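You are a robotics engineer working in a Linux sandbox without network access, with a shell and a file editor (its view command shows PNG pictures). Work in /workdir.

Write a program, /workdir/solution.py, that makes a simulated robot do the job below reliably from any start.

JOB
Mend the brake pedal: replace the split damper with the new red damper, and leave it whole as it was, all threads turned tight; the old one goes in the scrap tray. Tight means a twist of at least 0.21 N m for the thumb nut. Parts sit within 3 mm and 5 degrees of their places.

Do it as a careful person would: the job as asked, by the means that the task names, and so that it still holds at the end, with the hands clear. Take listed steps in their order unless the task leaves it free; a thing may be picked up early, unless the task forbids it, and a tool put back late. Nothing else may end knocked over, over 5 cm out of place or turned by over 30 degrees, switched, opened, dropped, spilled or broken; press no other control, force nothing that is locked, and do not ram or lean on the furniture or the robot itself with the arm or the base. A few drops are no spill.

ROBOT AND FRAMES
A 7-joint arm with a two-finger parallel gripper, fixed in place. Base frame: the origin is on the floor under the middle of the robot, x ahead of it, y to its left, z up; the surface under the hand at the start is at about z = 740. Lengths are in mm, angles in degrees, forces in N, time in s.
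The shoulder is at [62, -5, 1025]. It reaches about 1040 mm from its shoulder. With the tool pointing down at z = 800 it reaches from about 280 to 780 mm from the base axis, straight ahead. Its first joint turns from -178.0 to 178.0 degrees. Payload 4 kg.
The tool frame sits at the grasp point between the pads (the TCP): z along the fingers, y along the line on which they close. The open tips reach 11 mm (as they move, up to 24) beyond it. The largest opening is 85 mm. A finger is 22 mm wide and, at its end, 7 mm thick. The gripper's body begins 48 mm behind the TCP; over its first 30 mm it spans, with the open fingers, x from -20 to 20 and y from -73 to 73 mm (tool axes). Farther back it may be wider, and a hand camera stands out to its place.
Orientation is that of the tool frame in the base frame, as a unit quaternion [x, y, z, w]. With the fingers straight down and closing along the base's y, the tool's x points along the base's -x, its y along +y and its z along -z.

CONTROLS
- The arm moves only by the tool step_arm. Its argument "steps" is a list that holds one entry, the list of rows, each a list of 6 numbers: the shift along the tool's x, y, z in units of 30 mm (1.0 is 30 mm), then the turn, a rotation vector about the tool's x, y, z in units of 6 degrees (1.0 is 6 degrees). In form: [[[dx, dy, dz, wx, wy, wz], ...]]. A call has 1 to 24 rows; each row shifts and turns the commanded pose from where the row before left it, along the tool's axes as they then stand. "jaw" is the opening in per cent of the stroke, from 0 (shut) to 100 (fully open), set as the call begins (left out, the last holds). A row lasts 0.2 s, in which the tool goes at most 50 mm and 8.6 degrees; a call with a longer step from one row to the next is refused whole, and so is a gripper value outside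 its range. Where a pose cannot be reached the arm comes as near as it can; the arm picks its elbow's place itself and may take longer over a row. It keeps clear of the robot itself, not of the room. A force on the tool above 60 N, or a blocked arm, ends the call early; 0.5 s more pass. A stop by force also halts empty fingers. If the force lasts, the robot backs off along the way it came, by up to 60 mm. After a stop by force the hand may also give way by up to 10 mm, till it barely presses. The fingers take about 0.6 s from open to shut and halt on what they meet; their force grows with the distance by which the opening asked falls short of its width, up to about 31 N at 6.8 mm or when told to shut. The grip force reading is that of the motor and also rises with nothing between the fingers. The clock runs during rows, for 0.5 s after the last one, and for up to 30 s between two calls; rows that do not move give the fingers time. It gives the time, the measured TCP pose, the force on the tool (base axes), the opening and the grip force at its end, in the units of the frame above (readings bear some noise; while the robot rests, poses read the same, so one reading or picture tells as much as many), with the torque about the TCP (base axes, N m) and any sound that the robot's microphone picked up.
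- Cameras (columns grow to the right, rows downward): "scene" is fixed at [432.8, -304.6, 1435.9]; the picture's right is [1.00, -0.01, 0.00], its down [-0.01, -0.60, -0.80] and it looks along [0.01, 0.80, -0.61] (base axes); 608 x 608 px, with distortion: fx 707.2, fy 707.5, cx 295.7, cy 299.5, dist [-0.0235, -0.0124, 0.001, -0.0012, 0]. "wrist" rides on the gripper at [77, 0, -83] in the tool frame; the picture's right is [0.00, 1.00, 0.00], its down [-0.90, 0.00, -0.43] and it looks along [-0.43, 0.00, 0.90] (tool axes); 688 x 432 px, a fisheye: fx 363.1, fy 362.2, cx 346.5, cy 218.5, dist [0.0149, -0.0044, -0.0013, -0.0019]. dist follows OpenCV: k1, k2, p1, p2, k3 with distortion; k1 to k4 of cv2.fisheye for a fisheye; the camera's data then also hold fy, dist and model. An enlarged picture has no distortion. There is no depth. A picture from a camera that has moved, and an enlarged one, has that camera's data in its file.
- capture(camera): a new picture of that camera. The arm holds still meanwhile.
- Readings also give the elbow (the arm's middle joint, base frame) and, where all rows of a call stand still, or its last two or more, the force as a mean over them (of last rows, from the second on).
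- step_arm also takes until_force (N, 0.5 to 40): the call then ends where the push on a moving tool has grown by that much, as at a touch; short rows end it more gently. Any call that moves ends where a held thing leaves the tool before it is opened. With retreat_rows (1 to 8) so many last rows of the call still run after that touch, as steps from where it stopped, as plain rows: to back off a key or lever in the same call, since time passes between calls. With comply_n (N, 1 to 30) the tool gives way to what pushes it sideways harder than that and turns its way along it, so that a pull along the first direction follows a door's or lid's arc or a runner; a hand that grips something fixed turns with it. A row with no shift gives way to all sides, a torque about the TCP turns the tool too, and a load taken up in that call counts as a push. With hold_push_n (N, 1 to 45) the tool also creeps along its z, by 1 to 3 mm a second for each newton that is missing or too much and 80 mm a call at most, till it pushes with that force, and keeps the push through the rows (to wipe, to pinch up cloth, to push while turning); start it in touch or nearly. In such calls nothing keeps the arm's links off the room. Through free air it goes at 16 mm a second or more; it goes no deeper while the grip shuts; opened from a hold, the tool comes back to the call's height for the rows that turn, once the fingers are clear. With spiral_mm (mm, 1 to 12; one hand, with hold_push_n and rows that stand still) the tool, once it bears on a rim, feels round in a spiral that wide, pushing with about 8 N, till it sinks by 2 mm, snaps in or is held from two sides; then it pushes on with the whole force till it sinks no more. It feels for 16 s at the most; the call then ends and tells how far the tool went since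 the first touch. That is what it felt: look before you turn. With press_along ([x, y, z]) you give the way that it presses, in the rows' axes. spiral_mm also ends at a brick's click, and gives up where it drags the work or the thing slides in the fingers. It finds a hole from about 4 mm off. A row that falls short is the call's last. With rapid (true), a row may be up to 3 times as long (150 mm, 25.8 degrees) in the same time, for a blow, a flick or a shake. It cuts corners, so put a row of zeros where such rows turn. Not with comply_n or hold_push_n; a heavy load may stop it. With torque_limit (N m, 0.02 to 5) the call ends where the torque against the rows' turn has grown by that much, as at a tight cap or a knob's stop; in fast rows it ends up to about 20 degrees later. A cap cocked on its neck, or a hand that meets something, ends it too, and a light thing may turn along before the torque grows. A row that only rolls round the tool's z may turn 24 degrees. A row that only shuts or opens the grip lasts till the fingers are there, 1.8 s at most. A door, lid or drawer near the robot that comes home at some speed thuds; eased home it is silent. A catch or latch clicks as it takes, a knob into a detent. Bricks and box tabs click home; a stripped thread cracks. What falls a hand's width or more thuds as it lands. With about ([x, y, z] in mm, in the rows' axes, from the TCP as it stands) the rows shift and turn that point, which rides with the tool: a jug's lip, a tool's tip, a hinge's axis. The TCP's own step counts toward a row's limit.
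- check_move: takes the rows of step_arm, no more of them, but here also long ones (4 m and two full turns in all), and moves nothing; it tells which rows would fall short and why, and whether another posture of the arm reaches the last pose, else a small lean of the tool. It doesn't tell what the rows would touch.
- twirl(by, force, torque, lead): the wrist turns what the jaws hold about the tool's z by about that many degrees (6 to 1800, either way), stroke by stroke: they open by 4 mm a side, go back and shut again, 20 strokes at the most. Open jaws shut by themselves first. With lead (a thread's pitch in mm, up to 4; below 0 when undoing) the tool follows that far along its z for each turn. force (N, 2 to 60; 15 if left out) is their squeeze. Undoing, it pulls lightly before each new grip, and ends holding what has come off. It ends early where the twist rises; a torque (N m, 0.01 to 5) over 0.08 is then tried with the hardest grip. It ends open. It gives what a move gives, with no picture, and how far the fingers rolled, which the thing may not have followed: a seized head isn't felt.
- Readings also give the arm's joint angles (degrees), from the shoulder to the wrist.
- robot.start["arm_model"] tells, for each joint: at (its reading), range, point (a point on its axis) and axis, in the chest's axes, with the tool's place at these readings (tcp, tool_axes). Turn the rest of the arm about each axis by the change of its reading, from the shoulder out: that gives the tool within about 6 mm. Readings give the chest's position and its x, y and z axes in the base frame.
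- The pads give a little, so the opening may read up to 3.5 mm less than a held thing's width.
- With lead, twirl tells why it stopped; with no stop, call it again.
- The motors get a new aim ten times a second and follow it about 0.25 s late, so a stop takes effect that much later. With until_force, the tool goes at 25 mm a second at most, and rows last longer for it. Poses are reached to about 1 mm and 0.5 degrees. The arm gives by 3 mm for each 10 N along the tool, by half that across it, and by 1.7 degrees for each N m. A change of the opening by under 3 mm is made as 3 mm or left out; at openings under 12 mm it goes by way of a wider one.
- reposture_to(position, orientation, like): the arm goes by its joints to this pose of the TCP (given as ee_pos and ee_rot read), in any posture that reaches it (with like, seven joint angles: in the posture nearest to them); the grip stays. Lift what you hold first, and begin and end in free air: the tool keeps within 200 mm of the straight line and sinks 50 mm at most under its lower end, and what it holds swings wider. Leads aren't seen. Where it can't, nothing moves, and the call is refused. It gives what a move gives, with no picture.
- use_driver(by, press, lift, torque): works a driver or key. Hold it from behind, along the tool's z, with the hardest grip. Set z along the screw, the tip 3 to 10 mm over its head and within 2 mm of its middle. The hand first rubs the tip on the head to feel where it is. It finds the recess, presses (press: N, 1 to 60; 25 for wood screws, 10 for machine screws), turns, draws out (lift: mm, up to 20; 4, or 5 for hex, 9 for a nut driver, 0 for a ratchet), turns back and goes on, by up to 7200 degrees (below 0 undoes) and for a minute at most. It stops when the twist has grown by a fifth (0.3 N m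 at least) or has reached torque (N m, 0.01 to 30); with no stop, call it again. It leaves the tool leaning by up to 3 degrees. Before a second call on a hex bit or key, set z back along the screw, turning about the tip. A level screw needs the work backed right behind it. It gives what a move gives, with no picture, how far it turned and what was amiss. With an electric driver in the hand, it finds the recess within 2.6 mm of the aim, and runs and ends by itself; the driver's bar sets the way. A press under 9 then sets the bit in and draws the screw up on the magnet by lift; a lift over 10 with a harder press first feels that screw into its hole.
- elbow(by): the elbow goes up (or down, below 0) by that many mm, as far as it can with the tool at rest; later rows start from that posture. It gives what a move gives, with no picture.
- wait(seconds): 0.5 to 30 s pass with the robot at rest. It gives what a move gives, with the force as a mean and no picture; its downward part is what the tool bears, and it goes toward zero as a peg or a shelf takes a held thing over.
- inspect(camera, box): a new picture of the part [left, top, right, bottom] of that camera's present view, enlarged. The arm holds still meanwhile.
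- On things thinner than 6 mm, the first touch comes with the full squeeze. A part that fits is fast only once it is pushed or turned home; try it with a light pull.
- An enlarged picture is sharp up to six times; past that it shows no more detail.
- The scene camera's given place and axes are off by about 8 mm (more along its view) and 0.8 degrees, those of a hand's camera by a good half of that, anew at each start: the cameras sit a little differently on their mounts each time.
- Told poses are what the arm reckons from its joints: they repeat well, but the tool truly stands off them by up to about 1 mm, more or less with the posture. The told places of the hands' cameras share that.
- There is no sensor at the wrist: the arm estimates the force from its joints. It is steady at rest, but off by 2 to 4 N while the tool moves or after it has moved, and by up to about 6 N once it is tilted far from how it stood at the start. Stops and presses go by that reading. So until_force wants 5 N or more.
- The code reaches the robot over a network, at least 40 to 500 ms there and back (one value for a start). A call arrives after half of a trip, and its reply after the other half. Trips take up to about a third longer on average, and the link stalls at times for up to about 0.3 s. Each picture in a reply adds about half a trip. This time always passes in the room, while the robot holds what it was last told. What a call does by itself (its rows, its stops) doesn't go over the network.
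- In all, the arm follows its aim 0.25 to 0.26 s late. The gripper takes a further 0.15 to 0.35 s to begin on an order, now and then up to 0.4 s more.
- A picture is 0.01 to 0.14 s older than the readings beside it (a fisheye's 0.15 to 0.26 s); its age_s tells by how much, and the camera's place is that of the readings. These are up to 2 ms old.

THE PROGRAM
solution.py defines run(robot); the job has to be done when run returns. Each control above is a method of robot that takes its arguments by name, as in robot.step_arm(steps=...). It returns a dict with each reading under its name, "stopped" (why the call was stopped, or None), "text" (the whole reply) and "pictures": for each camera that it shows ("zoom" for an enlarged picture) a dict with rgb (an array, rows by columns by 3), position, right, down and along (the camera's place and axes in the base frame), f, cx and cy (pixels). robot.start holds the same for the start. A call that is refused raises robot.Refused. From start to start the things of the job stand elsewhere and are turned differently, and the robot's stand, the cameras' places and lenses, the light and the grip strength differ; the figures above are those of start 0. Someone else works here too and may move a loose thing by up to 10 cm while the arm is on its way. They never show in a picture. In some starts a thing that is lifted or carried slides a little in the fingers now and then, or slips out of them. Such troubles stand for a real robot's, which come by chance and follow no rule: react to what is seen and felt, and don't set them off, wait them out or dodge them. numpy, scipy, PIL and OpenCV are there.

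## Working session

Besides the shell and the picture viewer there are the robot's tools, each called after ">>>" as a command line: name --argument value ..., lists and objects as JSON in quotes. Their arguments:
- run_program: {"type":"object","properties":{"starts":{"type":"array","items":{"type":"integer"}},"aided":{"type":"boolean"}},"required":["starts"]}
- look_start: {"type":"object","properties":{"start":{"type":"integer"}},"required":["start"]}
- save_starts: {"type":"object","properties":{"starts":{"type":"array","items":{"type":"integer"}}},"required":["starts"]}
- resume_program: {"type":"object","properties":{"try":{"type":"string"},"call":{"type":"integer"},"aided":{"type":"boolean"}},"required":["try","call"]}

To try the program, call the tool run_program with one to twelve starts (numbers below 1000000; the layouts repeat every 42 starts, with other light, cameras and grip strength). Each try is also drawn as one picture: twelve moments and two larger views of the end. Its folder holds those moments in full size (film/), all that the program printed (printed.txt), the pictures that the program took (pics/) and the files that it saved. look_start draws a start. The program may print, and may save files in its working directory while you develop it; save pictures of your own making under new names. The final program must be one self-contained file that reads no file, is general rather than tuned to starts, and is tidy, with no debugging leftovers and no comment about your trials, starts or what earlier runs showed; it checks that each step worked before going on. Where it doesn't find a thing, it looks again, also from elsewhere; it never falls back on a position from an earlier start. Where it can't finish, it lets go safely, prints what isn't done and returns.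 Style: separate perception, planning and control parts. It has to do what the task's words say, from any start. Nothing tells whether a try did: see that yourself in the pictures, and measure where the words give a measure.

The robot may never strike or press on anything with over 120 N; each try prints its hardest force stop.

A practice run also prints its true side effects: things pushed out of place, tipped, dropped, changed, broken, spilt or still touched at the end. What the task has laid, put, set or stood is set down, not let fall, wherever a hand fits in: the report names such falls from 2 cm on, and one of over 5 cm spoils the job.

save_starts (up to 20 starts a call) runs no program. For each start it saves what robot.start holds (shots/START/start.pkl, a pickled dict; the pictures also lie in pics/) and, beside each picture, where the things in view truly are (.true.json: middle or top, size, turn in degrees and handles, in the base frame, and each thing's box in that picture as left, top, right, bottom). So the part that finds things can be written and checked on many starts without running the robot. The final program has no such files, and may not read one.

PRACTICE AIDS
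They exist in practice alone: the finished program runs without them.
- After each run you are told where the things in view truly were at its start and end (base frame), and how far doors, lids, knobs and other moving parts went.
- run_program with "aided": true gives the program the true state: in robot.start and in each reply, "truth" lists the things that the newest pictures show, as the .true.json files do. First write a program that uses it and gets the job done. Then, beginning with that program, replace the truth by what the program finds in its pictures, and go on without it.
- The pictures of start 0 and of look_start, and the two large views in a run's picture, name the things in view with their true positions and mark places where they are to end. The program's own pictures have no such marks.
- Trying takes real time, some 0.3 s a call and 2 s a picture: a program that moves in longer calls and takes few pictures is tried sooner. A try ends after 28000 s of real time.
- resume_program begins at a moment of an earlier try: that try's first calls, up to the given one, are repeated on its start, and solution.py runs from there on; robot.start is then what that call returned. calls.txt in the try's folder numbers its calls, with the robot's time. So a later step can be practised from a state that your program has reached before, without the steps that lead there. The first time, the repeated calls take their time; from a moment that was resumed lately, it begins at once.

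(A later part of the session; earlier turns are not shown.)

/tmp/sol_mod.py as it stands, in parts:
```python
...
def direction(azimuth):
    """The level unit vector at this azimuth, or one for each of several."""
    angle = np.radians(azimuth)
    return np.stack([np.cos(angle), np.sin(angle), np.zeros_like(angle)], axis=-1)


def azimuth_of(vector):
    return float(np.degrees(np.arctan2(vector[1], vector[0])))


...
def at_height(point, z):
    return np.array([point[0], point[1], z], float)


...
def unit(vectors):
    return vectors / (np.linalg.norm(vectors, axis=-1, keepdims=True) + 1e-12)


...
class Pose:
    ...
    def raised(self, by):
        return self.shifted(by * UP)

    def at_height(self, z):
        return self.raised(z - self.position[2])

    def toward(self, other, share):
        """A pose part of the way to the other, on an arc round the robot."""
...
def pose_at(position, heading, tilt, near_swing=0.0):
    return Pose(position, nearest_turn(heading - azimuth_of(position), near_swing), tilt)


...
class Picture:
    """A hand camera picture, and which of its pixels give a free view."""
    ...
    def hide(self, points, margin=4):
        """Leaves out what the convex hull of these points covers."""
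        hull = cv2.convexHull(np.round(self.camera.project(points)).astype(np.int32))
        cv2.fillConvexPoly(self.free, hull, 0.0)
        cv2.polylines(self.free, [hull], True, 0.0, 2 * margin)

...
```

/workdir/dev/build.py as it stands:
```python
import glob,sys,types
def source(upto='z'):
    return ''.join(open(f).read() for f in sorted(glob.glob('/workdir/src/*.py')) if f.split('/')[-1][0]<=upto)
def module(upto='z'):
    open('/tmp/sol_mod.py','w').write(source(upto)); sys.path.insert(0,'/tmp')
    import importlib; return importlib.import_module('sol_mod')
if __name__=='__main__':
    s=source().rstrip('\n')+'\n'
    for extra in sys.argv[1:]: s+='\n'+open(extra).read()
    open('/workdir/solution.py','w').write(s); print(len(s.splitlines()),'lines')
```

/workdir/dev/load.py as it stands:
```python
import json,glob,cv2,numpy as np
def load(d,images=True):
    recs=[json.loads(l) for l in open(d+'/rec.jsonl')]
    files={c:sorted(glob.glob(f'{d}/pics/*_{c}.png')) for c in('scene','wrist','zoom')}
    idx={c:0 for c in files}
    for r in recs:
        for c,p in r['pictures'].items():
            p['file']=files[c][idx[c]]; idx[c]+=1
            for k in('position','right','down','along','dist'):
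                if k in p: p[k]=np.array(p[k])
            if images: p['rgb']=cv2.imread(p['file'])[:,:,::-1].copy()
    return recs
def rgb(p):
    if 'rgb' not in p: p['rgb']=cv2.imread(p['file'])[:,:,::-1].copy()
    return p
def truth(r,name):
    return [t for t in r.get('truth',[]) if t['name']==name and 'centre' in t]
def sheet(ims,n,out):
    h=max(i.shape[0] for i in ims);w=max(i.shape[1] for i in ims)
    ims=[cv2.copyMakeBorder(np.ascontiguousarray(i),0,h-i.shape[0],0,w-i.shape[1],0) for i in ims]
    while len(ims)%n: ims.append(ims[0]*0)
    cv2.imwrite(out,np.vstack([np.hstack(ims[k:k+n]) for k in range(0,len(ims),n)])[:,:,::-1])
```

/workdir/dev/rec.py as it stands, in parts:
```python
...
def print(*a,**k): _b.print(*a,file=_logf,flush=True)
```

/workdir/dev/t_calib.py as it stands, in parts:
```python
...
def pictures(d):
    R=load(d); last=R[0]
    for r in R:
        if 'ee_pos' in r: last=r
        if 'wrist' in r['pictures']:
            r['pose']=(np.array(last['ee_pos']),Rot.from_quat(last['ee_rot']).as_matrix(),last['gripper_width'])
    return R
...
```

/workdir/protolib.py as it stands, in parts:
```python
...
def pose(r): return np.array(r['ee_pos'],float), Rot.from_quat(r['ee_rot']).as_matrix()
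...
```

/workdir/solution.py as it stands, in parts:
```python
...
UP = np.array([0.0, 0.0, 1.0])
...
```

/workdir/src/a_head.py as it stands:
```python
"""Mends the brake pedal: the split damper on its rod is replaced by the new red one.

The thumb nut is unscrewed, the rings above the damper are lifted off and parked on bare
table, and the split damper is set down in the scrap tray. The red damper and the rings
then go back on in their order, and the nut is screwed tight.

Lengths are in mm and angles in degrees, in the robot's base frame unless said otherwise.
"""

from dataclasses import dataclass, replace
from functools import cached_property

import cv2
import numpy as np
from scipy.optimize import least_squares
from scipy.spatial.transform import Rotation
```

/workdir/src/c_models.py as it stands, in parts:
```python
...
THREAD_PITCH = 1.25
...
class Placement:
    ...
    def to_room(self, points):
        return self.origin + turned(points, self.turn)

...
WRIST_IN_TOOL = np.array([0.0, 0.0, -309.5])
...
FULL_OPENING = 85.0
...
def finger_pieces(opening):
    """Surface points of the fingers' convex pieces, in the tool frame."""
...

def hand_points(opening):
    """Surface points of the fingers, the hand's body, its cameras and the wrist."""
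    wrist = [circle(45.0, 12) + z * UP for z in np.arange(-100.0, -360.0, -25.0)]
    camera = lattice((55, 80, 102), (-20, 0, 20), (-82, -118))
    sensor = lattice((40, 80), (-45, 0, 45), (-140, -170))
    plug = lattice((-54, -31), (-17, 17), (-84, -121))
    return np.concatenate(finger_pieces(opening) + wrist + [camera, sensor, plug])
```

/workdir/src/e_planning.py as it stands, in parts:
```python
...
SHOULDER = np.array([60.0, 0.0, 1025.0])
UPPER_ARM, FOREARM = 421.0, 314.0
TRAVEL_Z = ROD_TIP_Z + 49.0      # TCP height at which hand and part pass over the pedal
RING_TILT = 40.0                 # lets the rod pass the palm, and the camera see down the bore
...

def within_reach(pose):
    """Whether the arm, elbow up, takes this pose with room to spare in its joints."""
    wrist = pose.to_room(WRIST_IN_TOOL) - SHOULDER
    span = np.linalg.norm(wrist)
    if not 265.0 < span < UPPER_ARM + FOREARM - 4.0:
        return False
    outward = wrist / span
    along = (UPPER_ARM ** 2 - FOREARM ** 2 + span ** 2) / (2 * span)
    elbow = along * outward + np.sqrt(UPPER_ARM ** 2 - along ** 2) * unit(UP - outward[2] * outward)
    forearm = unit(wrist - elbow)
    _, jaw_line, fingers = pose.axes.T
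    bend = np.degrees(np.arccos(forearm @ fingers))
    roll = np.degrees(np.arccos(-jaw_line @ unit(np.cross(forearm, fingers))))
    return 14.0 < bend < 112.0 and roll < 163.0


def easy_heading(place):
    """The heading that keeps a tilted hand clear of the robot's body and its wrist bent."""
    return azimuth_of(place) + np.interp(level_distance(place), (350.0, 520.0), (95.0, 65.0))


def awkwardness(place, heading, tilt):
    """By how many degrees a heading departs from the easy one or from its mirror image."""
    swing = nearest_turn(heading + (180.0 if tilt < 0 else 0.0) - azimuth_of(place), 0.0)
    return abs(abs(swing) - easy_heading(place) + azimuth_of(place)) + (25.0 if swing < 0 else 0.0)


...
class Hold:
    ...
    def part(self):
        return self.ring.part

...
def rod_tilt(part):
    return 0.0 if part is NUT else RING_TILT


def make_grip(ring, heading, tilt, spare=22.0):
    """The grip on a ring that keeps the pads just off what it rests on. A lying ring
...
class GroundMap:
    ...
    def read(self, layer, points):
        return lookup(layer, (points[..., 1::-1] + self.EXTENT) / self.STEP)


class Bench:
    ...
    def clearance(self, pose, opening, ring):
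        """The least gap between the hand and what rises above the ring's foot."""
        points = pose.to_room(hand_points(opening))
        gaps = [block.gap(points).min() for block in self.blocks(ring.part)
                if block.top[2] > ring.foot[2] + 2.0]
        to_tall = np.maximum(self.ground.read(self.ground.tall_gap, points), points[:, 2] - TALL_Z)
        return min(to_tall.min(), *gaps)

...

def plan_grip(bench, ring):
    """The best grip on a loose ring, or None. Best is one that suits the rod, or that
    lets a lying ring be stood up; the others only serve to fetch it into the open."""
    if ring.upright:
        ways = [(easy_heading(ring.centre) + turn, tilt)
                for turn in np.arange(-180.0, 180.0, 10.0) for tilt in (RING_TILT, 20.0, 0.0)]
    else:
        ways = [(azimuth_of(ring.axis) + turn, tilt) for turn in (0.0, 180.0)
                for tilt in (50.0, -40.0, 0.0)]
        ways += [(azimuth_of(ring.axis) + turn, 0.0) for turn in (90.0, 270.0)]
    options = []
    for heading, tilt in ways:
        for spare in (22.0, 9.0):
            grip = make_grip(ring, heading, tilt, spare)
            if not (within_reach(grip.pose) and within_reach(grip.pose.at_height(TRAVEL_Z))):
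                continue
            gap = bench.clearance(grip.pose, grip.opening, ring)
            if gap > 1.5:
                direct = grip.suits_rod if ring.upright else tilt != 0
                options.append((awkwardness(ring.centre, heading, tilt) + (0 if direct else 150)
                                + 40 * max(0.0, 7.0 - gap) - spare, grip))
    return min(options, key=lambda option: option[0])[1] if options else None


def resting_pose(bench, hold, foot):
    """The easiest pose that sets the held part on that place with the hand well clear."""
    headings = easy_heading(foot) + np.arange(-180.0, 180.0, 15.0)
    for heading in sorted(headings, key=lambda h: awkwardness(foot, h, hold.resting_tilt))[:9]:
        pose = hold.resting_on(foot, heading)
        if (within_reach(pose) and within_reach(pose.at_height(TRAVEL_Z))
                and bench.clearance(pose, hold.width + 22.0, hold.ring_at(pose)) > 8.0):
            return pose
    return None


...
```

```bash
cd /workdir; cat > /tmp/s.py <<'E'
import sys,glob; sys.path.insert(0,'dev')
import build,numpy as np
from load import *
from scipy.spatial.transform import Rotation as Rot
S=build.module('e'); np.set_printoptions(precision=1,suppress=True,linewidth=200)
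for d in ['runs/015_start38','runs/015_start15','runs/014_start5']:
  for r in load(d,False)[-10:]:
    if 'ee_pos' not in r: continue
    A=Rot.from_quat(r['ee_rot']).as_matrix(); w=np.array(r['ee_pos'])+A@S.WRIST_IN_TOOL-S.SHOULDER; e=np.array(r['elbow'])-S.SHOULDER
    o=S.unit(w); up=S.unit(S.UP-o[2]*o); sd=np.cross(o,up); span=np.linalg.norm(w); along=(421**2-314**2+span**2)/(2*span); e0=along*o+np.sqrt(421**2-along**2)*up
    f=lambda e:(np.degrees(np.arccos(S.unit(w-e)@A[:,2])),np.degrees(np.arccos(-A[:,1]@S.unit(np.cross(w-e,A[:,2])))))
    print(np.array(r['joint angles']),np.array(f(e)),np.array(f(e0)),'swivel %.0f'%np.degrees(np.arctan2(e@sd,e@up)),'%.0f %.0f'%(np.linalg.norm(e),np.linalg.norm(w-e)))
E
python /tmp/s.py
```

```text
[-35.4  22.2 -29.7 106.2 -28.1  71.6 122.8] [ 71.  121.7] [ 77.2 132.2] swivel 13 421 315
[-69.8  14.3 -11.4 114.3 -23.   83.3 146.6] [ 82.8 145.4] [ 84.4 149.3] swivel 4 421 315
[-69.1  21.2 -11.1 119.9 -23.   71.6 150.7] [ 71.1 149.5] [ 73.1 154.6] swivel 5 420 314
[-68.8  37.3 -11.2 125.2 -24.4  51.7 158.4] [ 51.3 156.9] [ 54.7 165.7] swivel 8 421 314
[-70.4  14.5 -12.2 114.3 -22.9  83.3 146.4] [ 82.7 145.4] [ 84.4 149.3] swivel 5 421 314
[-52.3  22.5 -17.5 103.1 -33.   72.1 122.2] [ 71.6 120.9] [ 75.8 127.4] swivel 9 420 314
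[-52.   29.1 -17.5 108.7 -33.8  61.7 128.6] [ 61.  127.5] [ 66.4 135.7] swivel 10 421 315
[-29.   22.7   1.9 111.7 -31.9  75.8 144.8] [ 75.1 143.7] [ 75.3 144. ] swivel 0 421 314
[-29.1  18.5   1.8 107.9 -30.9  82.5 140.5] [ 81.9 139.5] [ 82.1 140. ] swivel 1 421 315
[-39.7  20.5   8.9 104.9 -34.8  82.9 138.5] [ 82.2 137.4] [ 81.1 135.8] swivel -2 421 315
[-40.5  26.5   7.9 110.1 -36.7  73.9 145.2] [ 73.3 144.2] [ 71.8 142.2] swivel -3 421 314
[-40.3  20.3   8.  105.1 -34.8  82.5 138.4] [ 81.8 137.4] [ 80.8 135.9] swivel -2 421 314
[-15.   22.2   0.1 102.  -45.3  64.2 113.4] [ 63.4 112.3] [ 64.  113.2] swivel 1 420 314
[-16.4  28.6  -1.7 107.4 -49.6  55.7 122.8] [ 54.8 121.7] [ 56.1 123.3] swivel 2 420 314
[ -4.3  60.4 -88.2 105.9  28.8  54.1  56.4] [54.7 55.2] [ 64.7 126.9] swivel 69 421 315
[ -4.9  57.8 -92.7 102.1  26.   59.5  55.1] [59.9 53.9] [ 70.1 121.2] swivel 70 421 314
[ -9.5  59.6 -96.  104.1  25.1  65.2  60.7] [65.5 59.4] [ 74.8 128.3] swivel 73 421 314
[ -8.7  63.2 -90.7 108.7  29.4  58.9  61.9] [59.4 60.5] [ 67.5 134.7] swivel 72 421 314
[ -9.5  59.8 -96.3 104.3  25.4  65.2  60.4] [65.6 59.2] [ 74.8 128.3] swivel 74 421 314
[-25.   56.4 -85.2  93.4  28.5  53.2  46.3] [53.9 44.8] [ 62.9 107.6] swivel 65 420 315
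[-23.9  60.7 -79.3  98.6  32.6  44.9  47.3] [45.3 45.8] [ 55.7 117.4] swivel 64 421 314
```

```bash
cd /workdir; python - <<'E'
s=open('src/e_planning.py').read()
a=s.index('def within_reach'); b=s.index('def easy_heading')
s=s[:a]+'''def within_reach(pose):
    """Whether the arm, with its elbow about upward, takes this pose with room to spare
    in its joints and without stretching its wrist straight."""
    wrist = pose.to_room(WRIST_IN_TOOL) - SHOULDER
    span = np.linalg.norm(wrist)
    if not 265.0 < span < UPPER_ARM + FOREARM - 4.0:
        return False
    outward = wrist / span
    upward = unit(UP - outward[2] * outward)
    along = (UPPER_ARM ** 2 - FOREARM ** 2 + span ** 2) / (2 * span)
    swivels = direction(np.array([0.0, -25.0, 25.0]))[:, :2] @ [upward, np.cross(outward, upward)]
    forearms = unit(wrist - along * outward - np.sqrt(UPPER_ARM ** 2 - along ** 2) * swivels)
    _, jaw_line, fingers = pose.axes.T
    bend = np.degrees(np.arccos(forearms[0] @ fingers))
    rolls = np.degrees(np.arccos(unit(np.cross(fingers, forearms)) @ jaw_line))
    return 14.0 < bend < 112.0 and rolls.min() < 163.0 and abs(pose.swing) + abs(pose.tilt) < 165.0


'''+s[b:]
a=s.index('def plan_grip'); b=s.index('def resting_pose')
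s=s[:a]+'''def plan_grip(bench, ring):
    """The best grip on a loose ring, or None. Best is one that suits the rod, or that
    lets a lying ring be stood up; the others only serve to fetch it into the open."""
    if ring.upright:
        ways = [(easy_heading(ring.centre) + turn, tilt) for turn in np.arange(-180.0, 180.0, 6.0)
                for tilt in (RING_TILT, 25.0, 12.0, 0.0)]
    else:
        ways = [(azimuth_of(ring.axis) + turn, tilt) for turn in (0.0, 180.0)
                for tilt in (50.0, -40.0, 0.0)]
        ways += [(azimuth_of(ring.axis) + turn, 0.0) for turn in (90.0, 270.0)]

    def effort(heading, tilt, spare):
        direct = tilt == rod_tilt(ring.part) if ring.upright else tilt != 0
        return awkwardness(ring.centre, heading, tilt) + (0.0 if direct else 150.0) - spare

    best, least_cost = None, np.inf
    for way in sorted(((*way, spare) for way in ways for spare in (22.0, 12.0, 7.0)),
                      key=lambda way: effort(*way)):
        if effort(*way) > least_cost:
            break
        grip = make_grip(ring, *way)
        if within_reach(grip.pose) and within_reach(grip.pose.at_height(TRAVEL_Z)):
            gap = bench.clearance(grip.pose, grip.opening, ring)
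            cost = effort(*way) + 40.0 * max(0.0, 7.0 - gap)
            if gap > 1.0 and cost < least_cost:
                best, least_cost = grip, cost
    return best


'''+s[b:]
open('src/e_planning.py','w').write(s)
s=open('src/c_models.py').read()
s=s.replace('def hand_points(opening):','@cache\ndef hand_points(opening):')
open('src/c_models.py','w').write(s)
s=open('src/a_head.py').read().replace('import cached_property','import cache, cached_property'); open('src/a_head.py','w').write(s)
E
python dev/t_plan.py
cat > src/f_control.py <<'E'
# ======================================================================================
# Control
# ======================================================================================

ROW_SHIFT, ROW_TURN, ROWS_PER_CALL = 30.0, 6.0, 24
STILL_ROW = [0.0] * 6


class Unfinished(Exception):
    """The job cannot be taken any further."""


class Slipped(Exception):
    """The held part has left the fingers."""


class Arm:
    """Moves the arm by poses, works the gripper and takes the hand camera's pictures.

    Rows start from the commanded pose, which no reading gives. So the arm keeps its own
    account of it, the aim, and draws that toward the measured pose after free moves."""

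    def __init__(self, robot):
        self.robot = robot
        self.reading = robot.start
        self.mount = np.zeros(6)
        self.hold = None
        self._aim_at_measured()

    @property
    def position(self):
        return np.array(self.reading["ee_pos"], float)

    @property
    def axes(self):
        return Rotation.from_quat(self.reading["ee_rot"]).as_matrix()

    @property
    def opening(self):
        return float(self.reading["gripper_width"])

    @property
    def measured_pose(self):
        return pose_at(self.position, self.pose.heading, self.pose.tilt, self.pose.swing)

    def _aim_at_measured(self):
        self.aim_position, self.aim_axes = self.position, self.axes
        x, y, z = self.aim_axes.T
        ahead = unit(np.cross(UP, y))
        joints = self.reading["joint angles"]
        swing = joints[0] - joints[2] - joints[4] + joints[6] - azimuth_of(self.position)
        self.pose = pose_at(self.position, azimuth_of(ahead),
                            np.degrees(np.arctan2(z @ ahead, x @ ahead)),
                            np.clip(swing, -120.0, 120.0))

    def _blend_aim(self):
        self.aim_position = self.aim_position + 0.5 * (self.position - self.aim_position)
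        miss = Rotation.from_matrix(self.aim_axes.T @ self.axes).as_rotvec()
        self.aim_axes = self.aim_axes @ Rotation.from_rotvec(0.3 * miss).as_matrix()

    def _step(self, rows, **options):
        self.reading = self.robot.step_arm(steps=[rows], **options)
        stop = self.reading["stopped"]
        if self.hold and "left the tool" in (stop or ""):
            self._aim_at_measured()
            self._let_slip()
        return stop

    def _let_slip(self):
        part, self.hold = self.hold.part, None
        raise Slipped(part.name)

    def _row_to(self, pose):
        """The row that takes the aim to the pose; the aim moves on."""
        shift = (pose.position - self.aim_position) @ self.aim_axes
        turn = Rotation.from_matrix(self.aim_axes.T @ pose.axes).as_rotvec(degrees=True)
        self.aim_position, self.aim_axes, self.pose = pose.position, pose.axes, pose
        return [*map(float, shift / ROW_SHIFT), *map(float, turn / ROW_TURN)]

    def _follow(self, path, **options):
        """Runs along the poses; gives why it stopped, or None."""
        for first in range(0, len(path), ROWS_PER_CALL):
            leg = path[first:first + ROWS_PER_CALL]
            stop = self._step([self._row_to(pose) for pose in leg], **options)
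            if stop:
                return stop
            if np.linalg.norm(self.position - leg[-1].position) > 8.0:
                return "the arm fell short"
        return None

    def move(self, goal, opening=None):
        """Moves through free air, starting and ending softly; gives whether it arrived."""
        start = self.pose
        fine = [start.toward(goal, share) for share in np.linspace(0.0, 1.0, 9)]
        length = sum(np.linalg.norm(b.position - a.position) for a, b in zip(fine, fine[1:]))
        turn = np.hypot(goal.heading - start.heading, goal.tilt - start.tilt)
        shares = np.linspace(0.0, 1.0, 3 + int(max(length / 28.0, turn / 5.2)))[1:]
        path = [start.toward(goal, share) for share in shares ** 2 * (3 - 2 * shares)]
        options = {} if opening is None else {"jaw": jaw_setting(opening)}
        if self._follow(path + [goal], **options):
            self._aim_at_measured()
            return False
        self._blend_aim()
        return True

    def feel_to(self, z, force, row_length=5.0):
        """Moves straight up or down to that height, unless the push on the tool grows by
        the force first; gives whether it did."""
        start = self.pose
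        count = 1 + int(abs(z - start.position[2]) / row_length)
        heights = np.linspace(start.position[2], z, count + 1)[1:]
        stop = self._follow([start.at_height(h) for h in heights], until_force=force)
        if stop and "row's line" in stop:
            self.pose = start.at_height(self.position[2])
            self.aim_position = self.pose.position
        elif stop:
            self._aim_at_measured()
        return stop is not None

    def rise(self):
        if self.pose.position[2] < TRAVEL_Z - 1.0 and not self.move(self.pose.at_height(TRAVEL_Z)):
            raise Unfinished("the arm could not be raised")

    def travel(self, goal, opening=None):
        """Goes up to travel height, across, and down to the goal."""
        self.rise()
        above = goal.at_height(max(goal.position[2], TRAVEL_Z))
        if abs(above.swing - self.pose.swing) > 50.0 and (self.pose.tilt or above.tilt):
            self.move(replace(self.pose.toward(above, 0.5), tilt=0.0))
        if not self.move(above, opening):
            self.reposture(above.raised(60.0))
            if not self.move(above, opening):
                raise Unfinished("the arm does not reach a place it has to go to")
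        if above.position[2] > goal.position[2] and not self.move(goal):
            raise Unfinished("the arm was held up on its way down")

    def reposture(self, goal):
        """Goes to the goal by its joints, into the posture with the elbow up."""
        self.reading = self.robot.reposture_to(
            position=goal.position.tolist(),
            orientation=Rotation.from_matrix(goal.axes).as_quat().tolist(),
            like=[azimuth_of(goal.position), 15.0, 0.0, 95.0, 0.0, 60.0, float(goal.swing)])
        self._aim_at_measured()

    def raise_elbow(self):
        if abs(self.reading["joint angles"][2]) > 30.0:
            self.reading = self.robot.elbow(by=300.0)
            self._aim_at_measured()

    def set_opening(self, opening):
        self._step([STILL_ROW], jaw=jaw_setting(opening))
        self._step([STILL_ROW])

    def grip(self, hold):
        """Closes on a part, on rubber only so far that it stays round; gives whether the
        fingers have stopped at the part's width."""
        self.set_opening(hold.width - 1.7 if hold.part.rubber else 0.0)
        caught = abs(self.opening - hold.width) < 2.2 and self.reading["grasp_force"] > 1.0
        self.hold = hold if caught else None
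        return caught

    def check_hold(self):
        if self.opening < self.hold.width - 4.0:
            self._let_slip()

    def release(self, opening):
        self.hold = None
        self.set_opening(opening)

    def twirl(self, by, torque):
        """Turns the nut under the fingers; gives how far, and why it stopped."""
        self.reading = self.robot.twirl(by=by, force=20.0, torque=torque,
                                        lead=float(np.copysign(THREAD_PITCH, by)))
        self._aim_at_measured()
        return abs(self.reading.get("fingers rolled", 0.0)), self.reading["stopped"] or ""

    def look(self):
        """A picture from the hand camera, with the fingers left out."""
        picture = Picture(self.robot.capture(camera="wrist")["pictures"]["wrist"], self.mount)
        for piece in finger_pieces(min(self.opening, FULL_OPENING)):
            picture.hide(self.position + piece @ self.axes.T)
        return picture


def jaw_setting(opening):
    """The gripper's order, in per cent, for an opening in mm."""
    return float(np.clip(100.0 * (opening - 0.3) / FULL_OPENING, 0.0, 100.0))


E
python - <<'E'
import json,glob
for d in ['runs/010_start8','runs/012_start7']:
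    print(open(d+'/printed.txt').read()[:3500]); print('-----')
E
```

```text
runs/015_start0 map 0.8s grip 0.1s (-68, 40.0, 49.5, True, np.float64(6.9)) 7
   after parking (-68, 40.0, 49.5, True) 0.7s
runs/015_start9 map 0.8s grip 0.0s (72, 40.0, 49.5, True, np.float64(108.8)) 7
   after parking (72, 40.0, 49.5, True) 0.6s
runs/015_start15 map 0.8s grip 0.0s (88, 40.0, 49.5, True, np.float64(18.0)) 7
   after parking (112, 40.0, 49.5, True) 0.7s
runs/015_start20 map 0.7s grip 1.8s (-17, 12.0, 39.5, False, np.float64(2.6)) 7
   after parking (-17, 12.0, 39.5, False) 2.8s
runs/015_start25 map 0.7s grip 0.0s (104, -40.0, 49.5, np.False_, np.float64(11.1)) 7
   after parking (104, -40.0, 49.5, np.False_) 0.7s
runs/015_start38 map 0.8s grip 0.0s (97, 40.0, 49.5, True, np.float64(56.1)) 7
   after parking (97, 40.0, 49.5, True) 0.8s
runs/015_start3 map 0.7s grip 0.1s (-70, 40.0, 49.5, True, np.float64(15.4)) 7
   after parking (-70, 40.0, 49.5, True) 0.7s
runs/015_start13 map 0.7s grip 0.0s (71, 40.0, 49.5, True, np.float64(16.2)) 7
   after parking (71, 40.0, 49.5, True) 0.6s
runs/014_start5 map 0.7s grip 0.1s (56, 40.0, 49.5, True, np.float64(10.1)) 7
   after parking (56, 40.0, 49.5, True) 0.7s
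-150.09283930076276
 [522.9  18.7 945.4] err [-0.5 -0.4  0.5] 0.11 t 214.0 F [0.7, -0.9, -0.6] w 30.3 34.9 q [-36  44 -69  91  42  74 171] 
   TRUTH [('thumb ', [523.0, 18.0, 928.0], 0)]
 [523.  18. 945.] err [0.3 0.7 0.8] 0.12 t 218.1 F [0.2, -0.4, 0.2] w 30.3 35.1 q [-20  31 -35  91  19  64  61] 
 [523.  18. 945.] err [-0.2  1.   0.6] 0.11 t 220.8 F [1.0, 0.2, -0.5] w 30.3 34.5 q [ -8  27 -16  91   8  62  -9] 
 [400.  60. 945.] err [-0.5  0.3  0.7] 0.16 t 222.4 F [0.5, -0.6, 0.6] w 30.3 35.0 q [ -5  13 -18 113   5  55 -15] 
 [400.  60. 790.] err [0.6 0.6 0.6] 0.2 t 224.2 F [-1.1, -1.3, -0.4] w 30.3 34.6 q [  2  32 -11 124  14  25 -23] 
   TRUTH [('thumb ', [401.0, 60.0, 772.0], 1)]
set [400.  60. 755.] err [-0.4  0.7 10.4] 0.11 t 226.2 F [1.0, -1.3, 1.3] w 30.3 34.6 q [  3  35  -9 125  15  20 -24] stopped in row 7: the force on the tool changed by as much as was asked; the commanded pose now lies on the row's line, as far along as the tool got
jaw 60 w 51.6 0.2 t 227.4 [1.1, -0.9, 0.8] [0.1 0.  0. ]
 [400.  60. 800.] err [0.4 0.  0.1] 0.2 t 228.3 F [0.5, -1.1, -0.5] w 51.6 0.0 q [  1  30 -12 124  13  27 -23] 
   TRUTH [('thumb ', [400.0, 61.0, 747.0], 0)]
 [400.  60. 765.] err [ 0.3 -0.6 -0.4] 0.11 t 230.4 F [0.4, -1.2, -0.3] w 51.6 0.0 q [  3  35  -9 125  15  20 -24] 
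jaw 0 w 30.3 35.3 t 232.1 [0.4, -1.3, -0.1] [ 0.4 -0.6 -0.4]
 [400.  60. 945.] err [-0.1 -0.8 -1. ] 0.16 t 234.6 F [-0.4, -1.4, 0.9] w 30.3 34.9 q [ -4  13 -17 113   4  55 -14] 
 [523.  18. 945.] err [ 0.1 -0.3 -0.1] 0.16 t 236.9 F [0.3, -1.7, 0.8] w 30.3 34.8 q [ -7  27 -13  92   7  62  -8] 
 [523.  18. 930.] err [0.  0.  0.9] 0.36 t 239.9 F [-0.1, -0.6, 0.0] w 30.3 35.3 q [-21  32 -36  92  20  62  69] 
   TRUTH [('thumb ', [523.0, 17.0, 914.0], 0)]
nutset [523.  18. 912.] err [-0.2  0.7  7.7] 0.23 t 242.3 F [0.8, -1.4, 0.3] w 30.3 35.2 q [-21  33 -36  93  21  61  69] stopped in row 9: the force on the tool changed by as much as was asked; the commanded pose now lies on the row's line, as far along as the tool got
   TRUTH [('thumb ', [523.0, 18.0, 902.0], 0)]
t: 254.6
ee_pos: [522.7, 19.3, 919.0]
ee_rot: [0.26, 0.966, 0.001, 0.0]
ft_force: [0.2, -1.2, 0.9]
mean force: [-0.27, -1.32, 0.68]
moment: [0.2, -0.08, 0.07]
gripper_width: 45.6
grasp_force: 0.0
joint angles: [41.8, 41.4, 67.1, 95.8, -40.3, 70.6, -175.6]
elbow: [277.1, 182.1, 1336.8]
chest position: [-0.0, -0.1, 1024.8]
chest axes: [[1.0, 0.0, 0.0], [0.0, 1.0, 0.0], [0.0, 0.0, 1.0]]
fingers rolled: 300.0
strokes: 2
   TRUTH [('brake ', [533.0, 126.0, 820.0], 0), ('thumb ', [523.0, 18.0, 901.0], 0)]
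314.9 [523.0, 18.3, 916.8] [0.261, 0.965, 0.001, -0.003] 720.0 5 None [0.25, -0.06, -0.13]
   TRUTH [('brake ', [533.0, 126.0, 820.0], 0), ('thumb ', [523.0, 18.0, 899.0], 0)]
374.9 [523.6, 17.8, 915.0] [0.268, 0.963, 0.004, 0.0] 720.0 5 None [-0.05, 0.11, -0.04]
   TRUTH [('brake ', [533.0, 126.0, 820.0], 0), ('thumb ', [523.0, 18.0, 896.0], 0)]
430.5 [523.2, 18.1, 913.5] [0.753, -0.658, -0.003, -0.004] 446.0 5 the twist at the wrist rose to the torque asked for [0.14, 0.04, -0.12]
   TRUTH [('brake ', [533.0, 126.0, 820.0], 0), ('thumb ', [523.0, 18.0, 895.0], 0)]
t: 430.5
ee_pos: [523.2, 18.1, 913.5]
ee_rot: [0.753, -0.658, -0.003, -0.004]
ft_force: [0.0, -0.5, -0.5]
mean force: [0.27, -0.74, -0.46]
moment: [0.14, 0.04, -0.12]
gripper_width: 45.6
grasp_force: 0.1
joint angles: [21.4, 30.1, 29.7, 95.5, -17.6, 59.0, -68.2]
elbow: [261.1, 72.0, 1386.9]
chest position: [-0.0, -0.1, 1024.8]
chest axes: [[1.0, 0.0, 0.0],
-----
 [ 266.  512. 1000.] err [-0.1  0.3  0.5] 0.26 t 2.4 F [-1.6, 0.8, -0.2] w 47.1 0.0 q [71 35  6 65 -3 80 87] 
 [266. 512. 940.] err [ 0.   0.5 -0.4] 0.12 t 5.7 F [-1.0, 1.0, -1.3] w 47.1 0.2 q [ 81  39  25  73 -16  72   6] 
 [266. 512. 913.] err [-0.5  0.3  0.3] 0.17 t 7.3 F [-1.2, -0.1, 0.1] w 47.1 0.2 q [ 82  40  26  76 -18  68   8] 
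shut 10.1 62.7 0.1 [(-43.0, [186.0, 585.0, 820.0]), (-43.0, [266.0, 512.0, 895.0])] None None  []
0 11.2 63.6 -0.16 [(-43.0, [186.0, 585.0, 820.0]), (-43.0, [266.0, 512.0, 895.0])] None None  []
1 12.4 65.1 -0.2 [(-43.0, [186.0, 585.0, 820.0]), (-42.0, [266.0, 512.0, 895.0])] None None  []
2 13.5 66.8 -0.18 [(-43.0, [186.0, 585.0, 820.0]), (-40.0, [266.0, 512.0, 895.0])] None None  []
3 14.6 68.2 0.0 [(-43.0, [186.0, 585.0, 820.0]), (-39.0, [266.0, 512.0, 895.0])] None None  []
4 15.9 69.6 -0.11 [(-43.0, [186.0, 585.0, 820.0]), (-37.0, [266.0, 512.0, 895.0])] None None  []
5 17.0 71.4 -0.1 [(-43.0, [186.0, 585.0, 820.0]), (-36.0, [266.0, 512.0, 895.0])] None None  []
6 18.2 73.0 -0.01 [(-43.0, [186.0, 585.0, 820.0]), (-34.0, [266.0, 512.0, 895.0])] None None  []
7 19.4 74.5 -0.05 [(-43.0, [186.0, 585.0, 820.0]), (-32.0, [266.0, 512.0, 895.0])] None None  []
8 20.5 80.5 -0.04 [(-43.0, [186.0, 585.0, 820.0]), (-27.0, [266.0, 512.0, 895.0])] None None  []
9 21.8 86.4 -0.03 [(-43.0, [186.0, 585.0, 820.0]), (-21.0, [266.0, 512.0, 895.0])] None None  []
10 23.0 92.6 -0.02 [(-43.0, [186.0, 585.0, 820.0]), (-14.0, [266.0, 512.0, 895.0])] None None  []
11 24.2 98.6 -0.02 [(-43.0, [186.0, 585.0, 820.0]), (-8.0, [266.0, 512.0, 895.0])] None None  []
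12 25.4 104.5 -0.01 [(-43.0, [186.0, 585.0, 820.0]), (-3.0, [266.0, 512.0, 895.0])] None None  []
13 26.7 110.4 0.04 [(-43.0, [186.0, 585.0, 820.0]), (3.0, [266.0, 512.0, 895.0])] None None  []
undo 28.6 170.8 -0.05 [(-43.0, [186.0, 585.0, 820.0]), (64.0, [266.0, 512.0, 895.0])] None None  []
0.15 44.7 130.3 -0.05 [(-43.0, [186.0, 585.0, 820.0]), (-41.0, [266.0, 512.0, 895.0])] 95.0 3 the twist at the wrist rose to the torque asked for []
0.21 56.9 126.8 0.11 [(-43.0, [186.0, 585.0, 820.0]), (-52.0, [266.0, 512.0, 895.0])] 1.0 2 the twist at the wrist rose to the torque asked for []
0.3 69.4 125.0 0.09 [(-43.0, [186.0, 585.0, 820.0]), (-56.0, [266.0, 512.0, 895.0])] 1.0 2 the twist at the wrist rose to the torque asked for []
0.3 81.4 123.0 -0.05 [(-43.0, [186.0, 585.0, 820.0]), (-58.0, [266.0, 512.0, 895.0])] 1.0 2 the twist at the wrist rose to the torque asked for []
0.4 94.0 118.7 -0.01 [(-43.0, [186.0, 585.0, 820.0]), (-61.0, [266.0, 512.0, 895.0])] 1.0 2 the twist at the wrist rose to the torque asked for []
0.5 106.2 117.1 -0.09 [(-43.0, [186.0, 585.0, 820.0]), (-61.0, [266.0, 512.0, 895.0])] 1.0 2 the twist at the wrist rose to the torque asked for []
0.7 119.0 -62.7 -0.11 [(-43.0, [186.0, 585.0, 820.0]), (-62.0, [266.0, 512.0, 895.0])] 180.0 2  []
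1.0 149.2 -1.9 -0.02 [(-43.0, [186.0, 585.0, 820.0]), (-62.0, [266.0, 512.0, 895.0])] 111.0 3 it turns too hard, or the strokes slip, at about 0.72 N m []

-----
```

```bash
cd /workdir; wc -l src/*.py; tail -12 src/f_control.py
```

```text
   18 src/a_head.py
  112 src/b_geometry.py
  161 src/c_models.py
  320 src/d_perception.py
  274 src/e_planning.py
  189 src/f_control.py
 1074 total
        """A picture from the hand camera, with the fingers left out."""
        picture = Picture(self.robot.capture(camera="wrist")["pictures"]["wrist"], self.mount)
        for piece in finger_pieces(min(self.opening, FULL_OPENING)):
            picture.hide(self.position + piece @ self.axes.T)
        return picture


def jaw_setting(opening):
    """The gripper's order, in per cent, for an opening in mm."""
    return float(np.clip(100.0 * (opening - 0.3) / FULL_OPENING, 0.0, 100.0))
```

```bash
cd /workdir && cat src/a_head.py src/b_geometry.py src/c_models.py
```

```text
"""Mends the brake pedal: the split damper on its rod is replaced by the new red one.

The thumb nut is unscrewed, the rings above the damper are lifted off and parked on bare
table, and the split damper is set down in the scrap tray. The red damper and the rings
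then go back on in their order, and the nut is screwed tight.

Lengths are in mm and angles in degrees, in the robot's base frame unless said otherwise.
"""

from dataclasses import dataclass, replace
from functools import cache, cached_property

import cv2
import numpy as np
from scipy.optimize import least_squares
from scipy.spatial.transform import Rotation


# ======================================================================================
# Geometry
# ======================================================================================

UP = np.array([0.0, 0.0, 1.0])


def direction(azimuth):
    """The level unit vector at this azimuth, or one for each of several."""
    angle = np.radians(azimuth)
    return np.stack([np.cos(angle), np.sin(angle), np.zeros_like(angle)], axis=-1)


def azimuth_of(vector):
    return float(np.degrees(np.arctan2(vector[1], vector[0])))


def nearest_turn(angle, reference):
    """The angle, shifted by whole turns to lie nearest to the reference."""
    return reference + (angle - reference + 180.0) % 360.0 - 180.0


def turned(points, angle):
    """The points, turned about the vertical through the origin."""
    return np.asarray(points) @ np.array([direction(angle), direction(angle + 90.0), UP])


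def at_height(point, z):
    return np.array([point[0], point[1], z], float)


def level_distance(points, other=(0.0, 0.0)):
    points = np.asarray(points)
    return np.hypot(points[..., 0] - other[0], points[..., 1] - other[1])


def unit(vectors):
    return vectors / (np.linalg.norm(vectors, axis=-1, keepdims=True) + 1e-12)


def circle(radius, count):
    return radius * direction(np.arange(count) * 360.0 / count)


def lattice(xs, ys, zs):
    """All points with these coordinates."""
    return np.stack(np.meshgrid(xs, ys, zs, indexing="ij"), -1).reshape(-1, 3).astype(float)


def places_around(centre, reach, step):
    """Level lattice points within reach of the centre."""
    ticks = step * np.arange(-(reach // step), reach // step + 1)
    offsets = lattice(ticks, ticks, 0.0)
    return centre + offsets[level_distance(offsets) <= reach]


def tool_axes(heading, tilt):
    """The tool's axes as columns. At tilt 0 the fingers point down and the hand camera
    stands out toward the heading; the tilt swings the fingertips toward the heading."""
    ahead, angle = direction(heading), np.radians(tilt)
    x = ahead * np.cos(angle) + UP * np.sin(angle)
    z = ahead * np.sin(angle) - UP * np.cos(angle)
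    return np.column_stack([x, np.cross(z, x), z])


@dataclass(frozen=True, eq=False)
class Pose:
    """A tool pose with level jaws. The swing is the heading, counted from the direction
    away from the robot; it is not wrapped, so it tells which way round to turn."""
    position: np.ndarray
    swing: float
    tilt: float

    @property
    def heading(self):
        return azimuth_of(self.position) + self.swing

    @cached_property
    def axes(self):
        return tool_axes(self.heading, self.tilt)

    def to_room(self, tool_points):
        return self.position + tool_points @ self.axes.T

    def shifted(self, shift):
        """The same orientation at another position."""
        return pose_at(self.position + shift, self.heading, self.tilt, self.swing)

    def raised(self, by):
        return self.shifted(by * UP)

    def at_height(self, z):
        return self.raised(z - self.position[2])

    def toward(self, other, share):
        """A pose part of the way to the other, on an arc round the robot."""
        def polar(pose):
            return np.array([level_distance(pose.position), azimuth_of(pose.position),
                             pose.position[2], pose.swing, pose.tilt])
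        radius, azimuth, z, swing, tilt = polar(self) + share * (polar(other) - polar(self))
        return Pose(radius * direction(azimuth) + z * UP, swing, tilt)


def pose_at(position, heading, tilt, near_swing=0.0):
    return Pose(position, nearest_turn(heading - azimuth_of(position), near_swing), tilt)


def pose_placing(tool_point, place, heading, tilt):
    """The pose that brings a point given in the tool frame to a place in the room."""
    return pose_at(place - tool_axes(heading, tilt) @ tool_point, heading, tilt)


# ======================================================================================
# Models of the things and of the hand
# ======================================================================================

TABLE_Z = 740.0
PLATE_Z = TABLE_Z + 9.0          # top of the pedal's base plate
SEAT_Z = TABLE_Z + 46.0          # where the lowest ring rests
ROD_TIP_Z = TABLE_Z + 161.0
TRAY_FLOOR_Z = TABLE_Z + 4.0
TRAY_RIM_Z = TABLE_Z + 25.0
TALL_Z = TABLE_Z + 270.0         # height assumed for unknown things on the table
ROD_TIP_RADIUS = 3.1
BORE_RADIUS = 4.5


@dataclass(frozen=True, eq=False)
class Part:
    """One of the rings that belong on the pedal's rod."""
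    name: str
    colour: str
    diameter: float
    height: float
    rubber: bool = False

    @property
    def radius(self):
        return self.diameter / 2


SPLIT_DAMPER = Part("split damper", "brown", 27.5, 20.0, rubber=True)
RED_DAMPER = Part("red damper", "red", 27.5, 20.0, rubber=True)
UPPER_RINGS = (Part("lower spacer", "silver", 31.5, 9.0),
               Part("yellow damper", "yellow", 27.5, 20.0, rubber=True),
               Part("upper spacer", "silver", 31.5, 9.0),
               Part("coil spring", "blue", 27.5, 32.0),
               Part("brass collar", "yellow", 23.8, 12.0))
NUT = Part("thumb nut", "black", 30.8, 14.0)
THREAD_PITCH = 1.25


@dataclass(frozen=True, eq=False)
class Ring:
    """A part at a place."""
    part: Part
    centre: np.ndarray
    axis: np.ndarray

    @property
    def upright(self):
        return abs(self.axis[2]) > 0.7

    @property
    def half_height(self):
        return self.part.height / 2 if self.upright else self.part.radius

    @property
    def foot(self):
        return self.centre - self.half_height * UP

    @property
    def top(self):
        return self.centre + self.half_height * UP

    def block(self):
        if self.upright:
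            return Block(self.top, 0.0, 0.0, 0.0, self.part.radius)
        return Block(self.top, azimuth_of(self.axis), self.part.height / 2, self.part.radius)


def standing(part, foot):
    return Ring(part, foot + part.height / 2 * UP, UP)


@dataclass(frozen=True, eq=False)
class Block:
    """A solid that reaches from its level top down to the table. Its ground plan is a
    rectangle, widened all round by the rounding."""
    top: np.ndarray
    turn: float
    half_length: float
    half_width: float
    rounding: float = 0.0

    def gap_in_plan(self, points):
        beyond = (np.abs(turned(points - self.top, -self.turn)[..., :2])
                  - (self.half_length, self.half_width))
        return (np.linalg.norm(np.maximum(beyond, 0), axis=-1)
                + np.minimum(beyond.max(axis=-1), 0) - self.rounding)

    def gap(self, points):
        return np.maximum(self.gap_in_plan(points), points[..., 2] - self.top[2])


@dataclass(frozen=True, eq=False)
class Placement:
    """Where the pedal or the tray stands: its origin, at z = 0, and its turn."""
    origin: np.ndarray
    turn: float

    def to_room(self, points):
        return self.origin + turned(points, self.turn)

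    def block(self, x_from, x_to, y_from, y_to, top_z):
        top = self.to_room([(x_from + x_to) / 2, (y_from + y_to) / 2, top_z])
        return Block(top, self.turn, (x_to - x_from) / 2, (y_to - y_from) / 2)


# Boxes as (x from, x to, y from, y to, top z). The pedal's origin is its rod, and its
# lever lies toward -x; the tray's origin is its middle.
PEDAL_PLATE = (-196, 60, -44, 44, PLATE_Z)
PEDAL_BOXES = (PEDAL_PLATE,
               (-188, 34, 24, 28, TABLE_Z + 31), (-188, 34, -28, -24, TABLE_Z + 31),
               (-178, -105, 24, 28, TABLE_Z + 56), (-178, -105, -28, -24, TABLE_Z + 56),
               (-18, 18, -24, 24, SEAT_Z), (-152, -132, -24, 24, TABLE_Z + 52),
               (-200, -150, -14, 14, TABLE_Z + 100), (-278, -195, -32, 32, TABLE_Z + 150))
TRAY_BODY = (-65, 65, -55, 55, TRAY_RIM_Z)
TRAY_BOXES = ((-65, 65, -55, 55, TRAY_FLOOR_Z),
              (-65, 65, 49, 55, TRAY_RIM_Z), (-65, 65, -55, -49, TRAY_RIM_Z),
              (59, 65, -55, 55, TRAY_RIM_Z), (-65, -59, -55, 55, TRAY_RIM_Z))

CAMERA_IN_TOOL = np.array([77.0, 0.0, -83.0])
WRIST_IN_TOOL = np.array([0.0, 0.0, -309.5])
PAD_HALF_WIDTH = 11.0
FULL_OPENING = 85.0


def fingertip_reach(opening):
    """How far the fingertips reach beyond the TCP; they swing forward as they close."""
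    link, pivot_offset, shut_reach = 57.15, 5.0, 24.3
    return shut_reach - link + np.sqrt(link ** 2 - (opening / 2 - pivot_offset) ** 2)


def finger_pieces(opening):
    """Surface points of the fingers' convex pieces, in the tool frame."""
    inner, tip = opening / 2, fingertip_reach(opening)
    sections = ((PAD_HALF_WIDTH, [(inner, tip), (inner + 7, tip), (inner + 9, tip - 18),
                                  (inner + 17, tip - 37), (inner, tip - 37)]),
                (15.0, [(inner + 2, tip - 37), (inner + 18, tip - 37), (inner + 32, tip - 47),
                        (inner + 32, tip - 56), (inner + 2, tip - 56)]),
                (20.0, [(inner, tip - 48), (inner + 16, tip - 48), (inner + 32, tip - 58),
                        (70, -76), (40, -95), (0, -95), (0, -50)]))
    pieces = []
    for half_width, corners in sections:
        edge = np.concatenate([np.linspace(a, b, 5, endpoint=False)
                               for a, b in zip(corners, corners[1:] + corners[:1])])
        for side in (-1, 1):
            pieces.append(np.array([(x, side * y, z) for y, z in edge
                                    for x in np.linspace(-half_width, half_width, 5)]))
    return pieces


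@cache
def hand_points(opening):
    """Surface points of the fingers, the hand's body, its cameras and the wrist."""
    wrist = [circle(45.0, 12) + z * UP for z in np.arange(-100.0, -360.0, -25.0)]
    camera = lattice((55, 80, 102), (-20, 0, 20), (-82, -118))
    sensor = lattice((40, 80), (-45, 0, 45), (-140, -170))
    plug = lattice((-54, -31), (-17, 17), (-84, -121))
    return np.concatenate(finger_pieces(opening) + wrist + [camera, sensor, plug])
```

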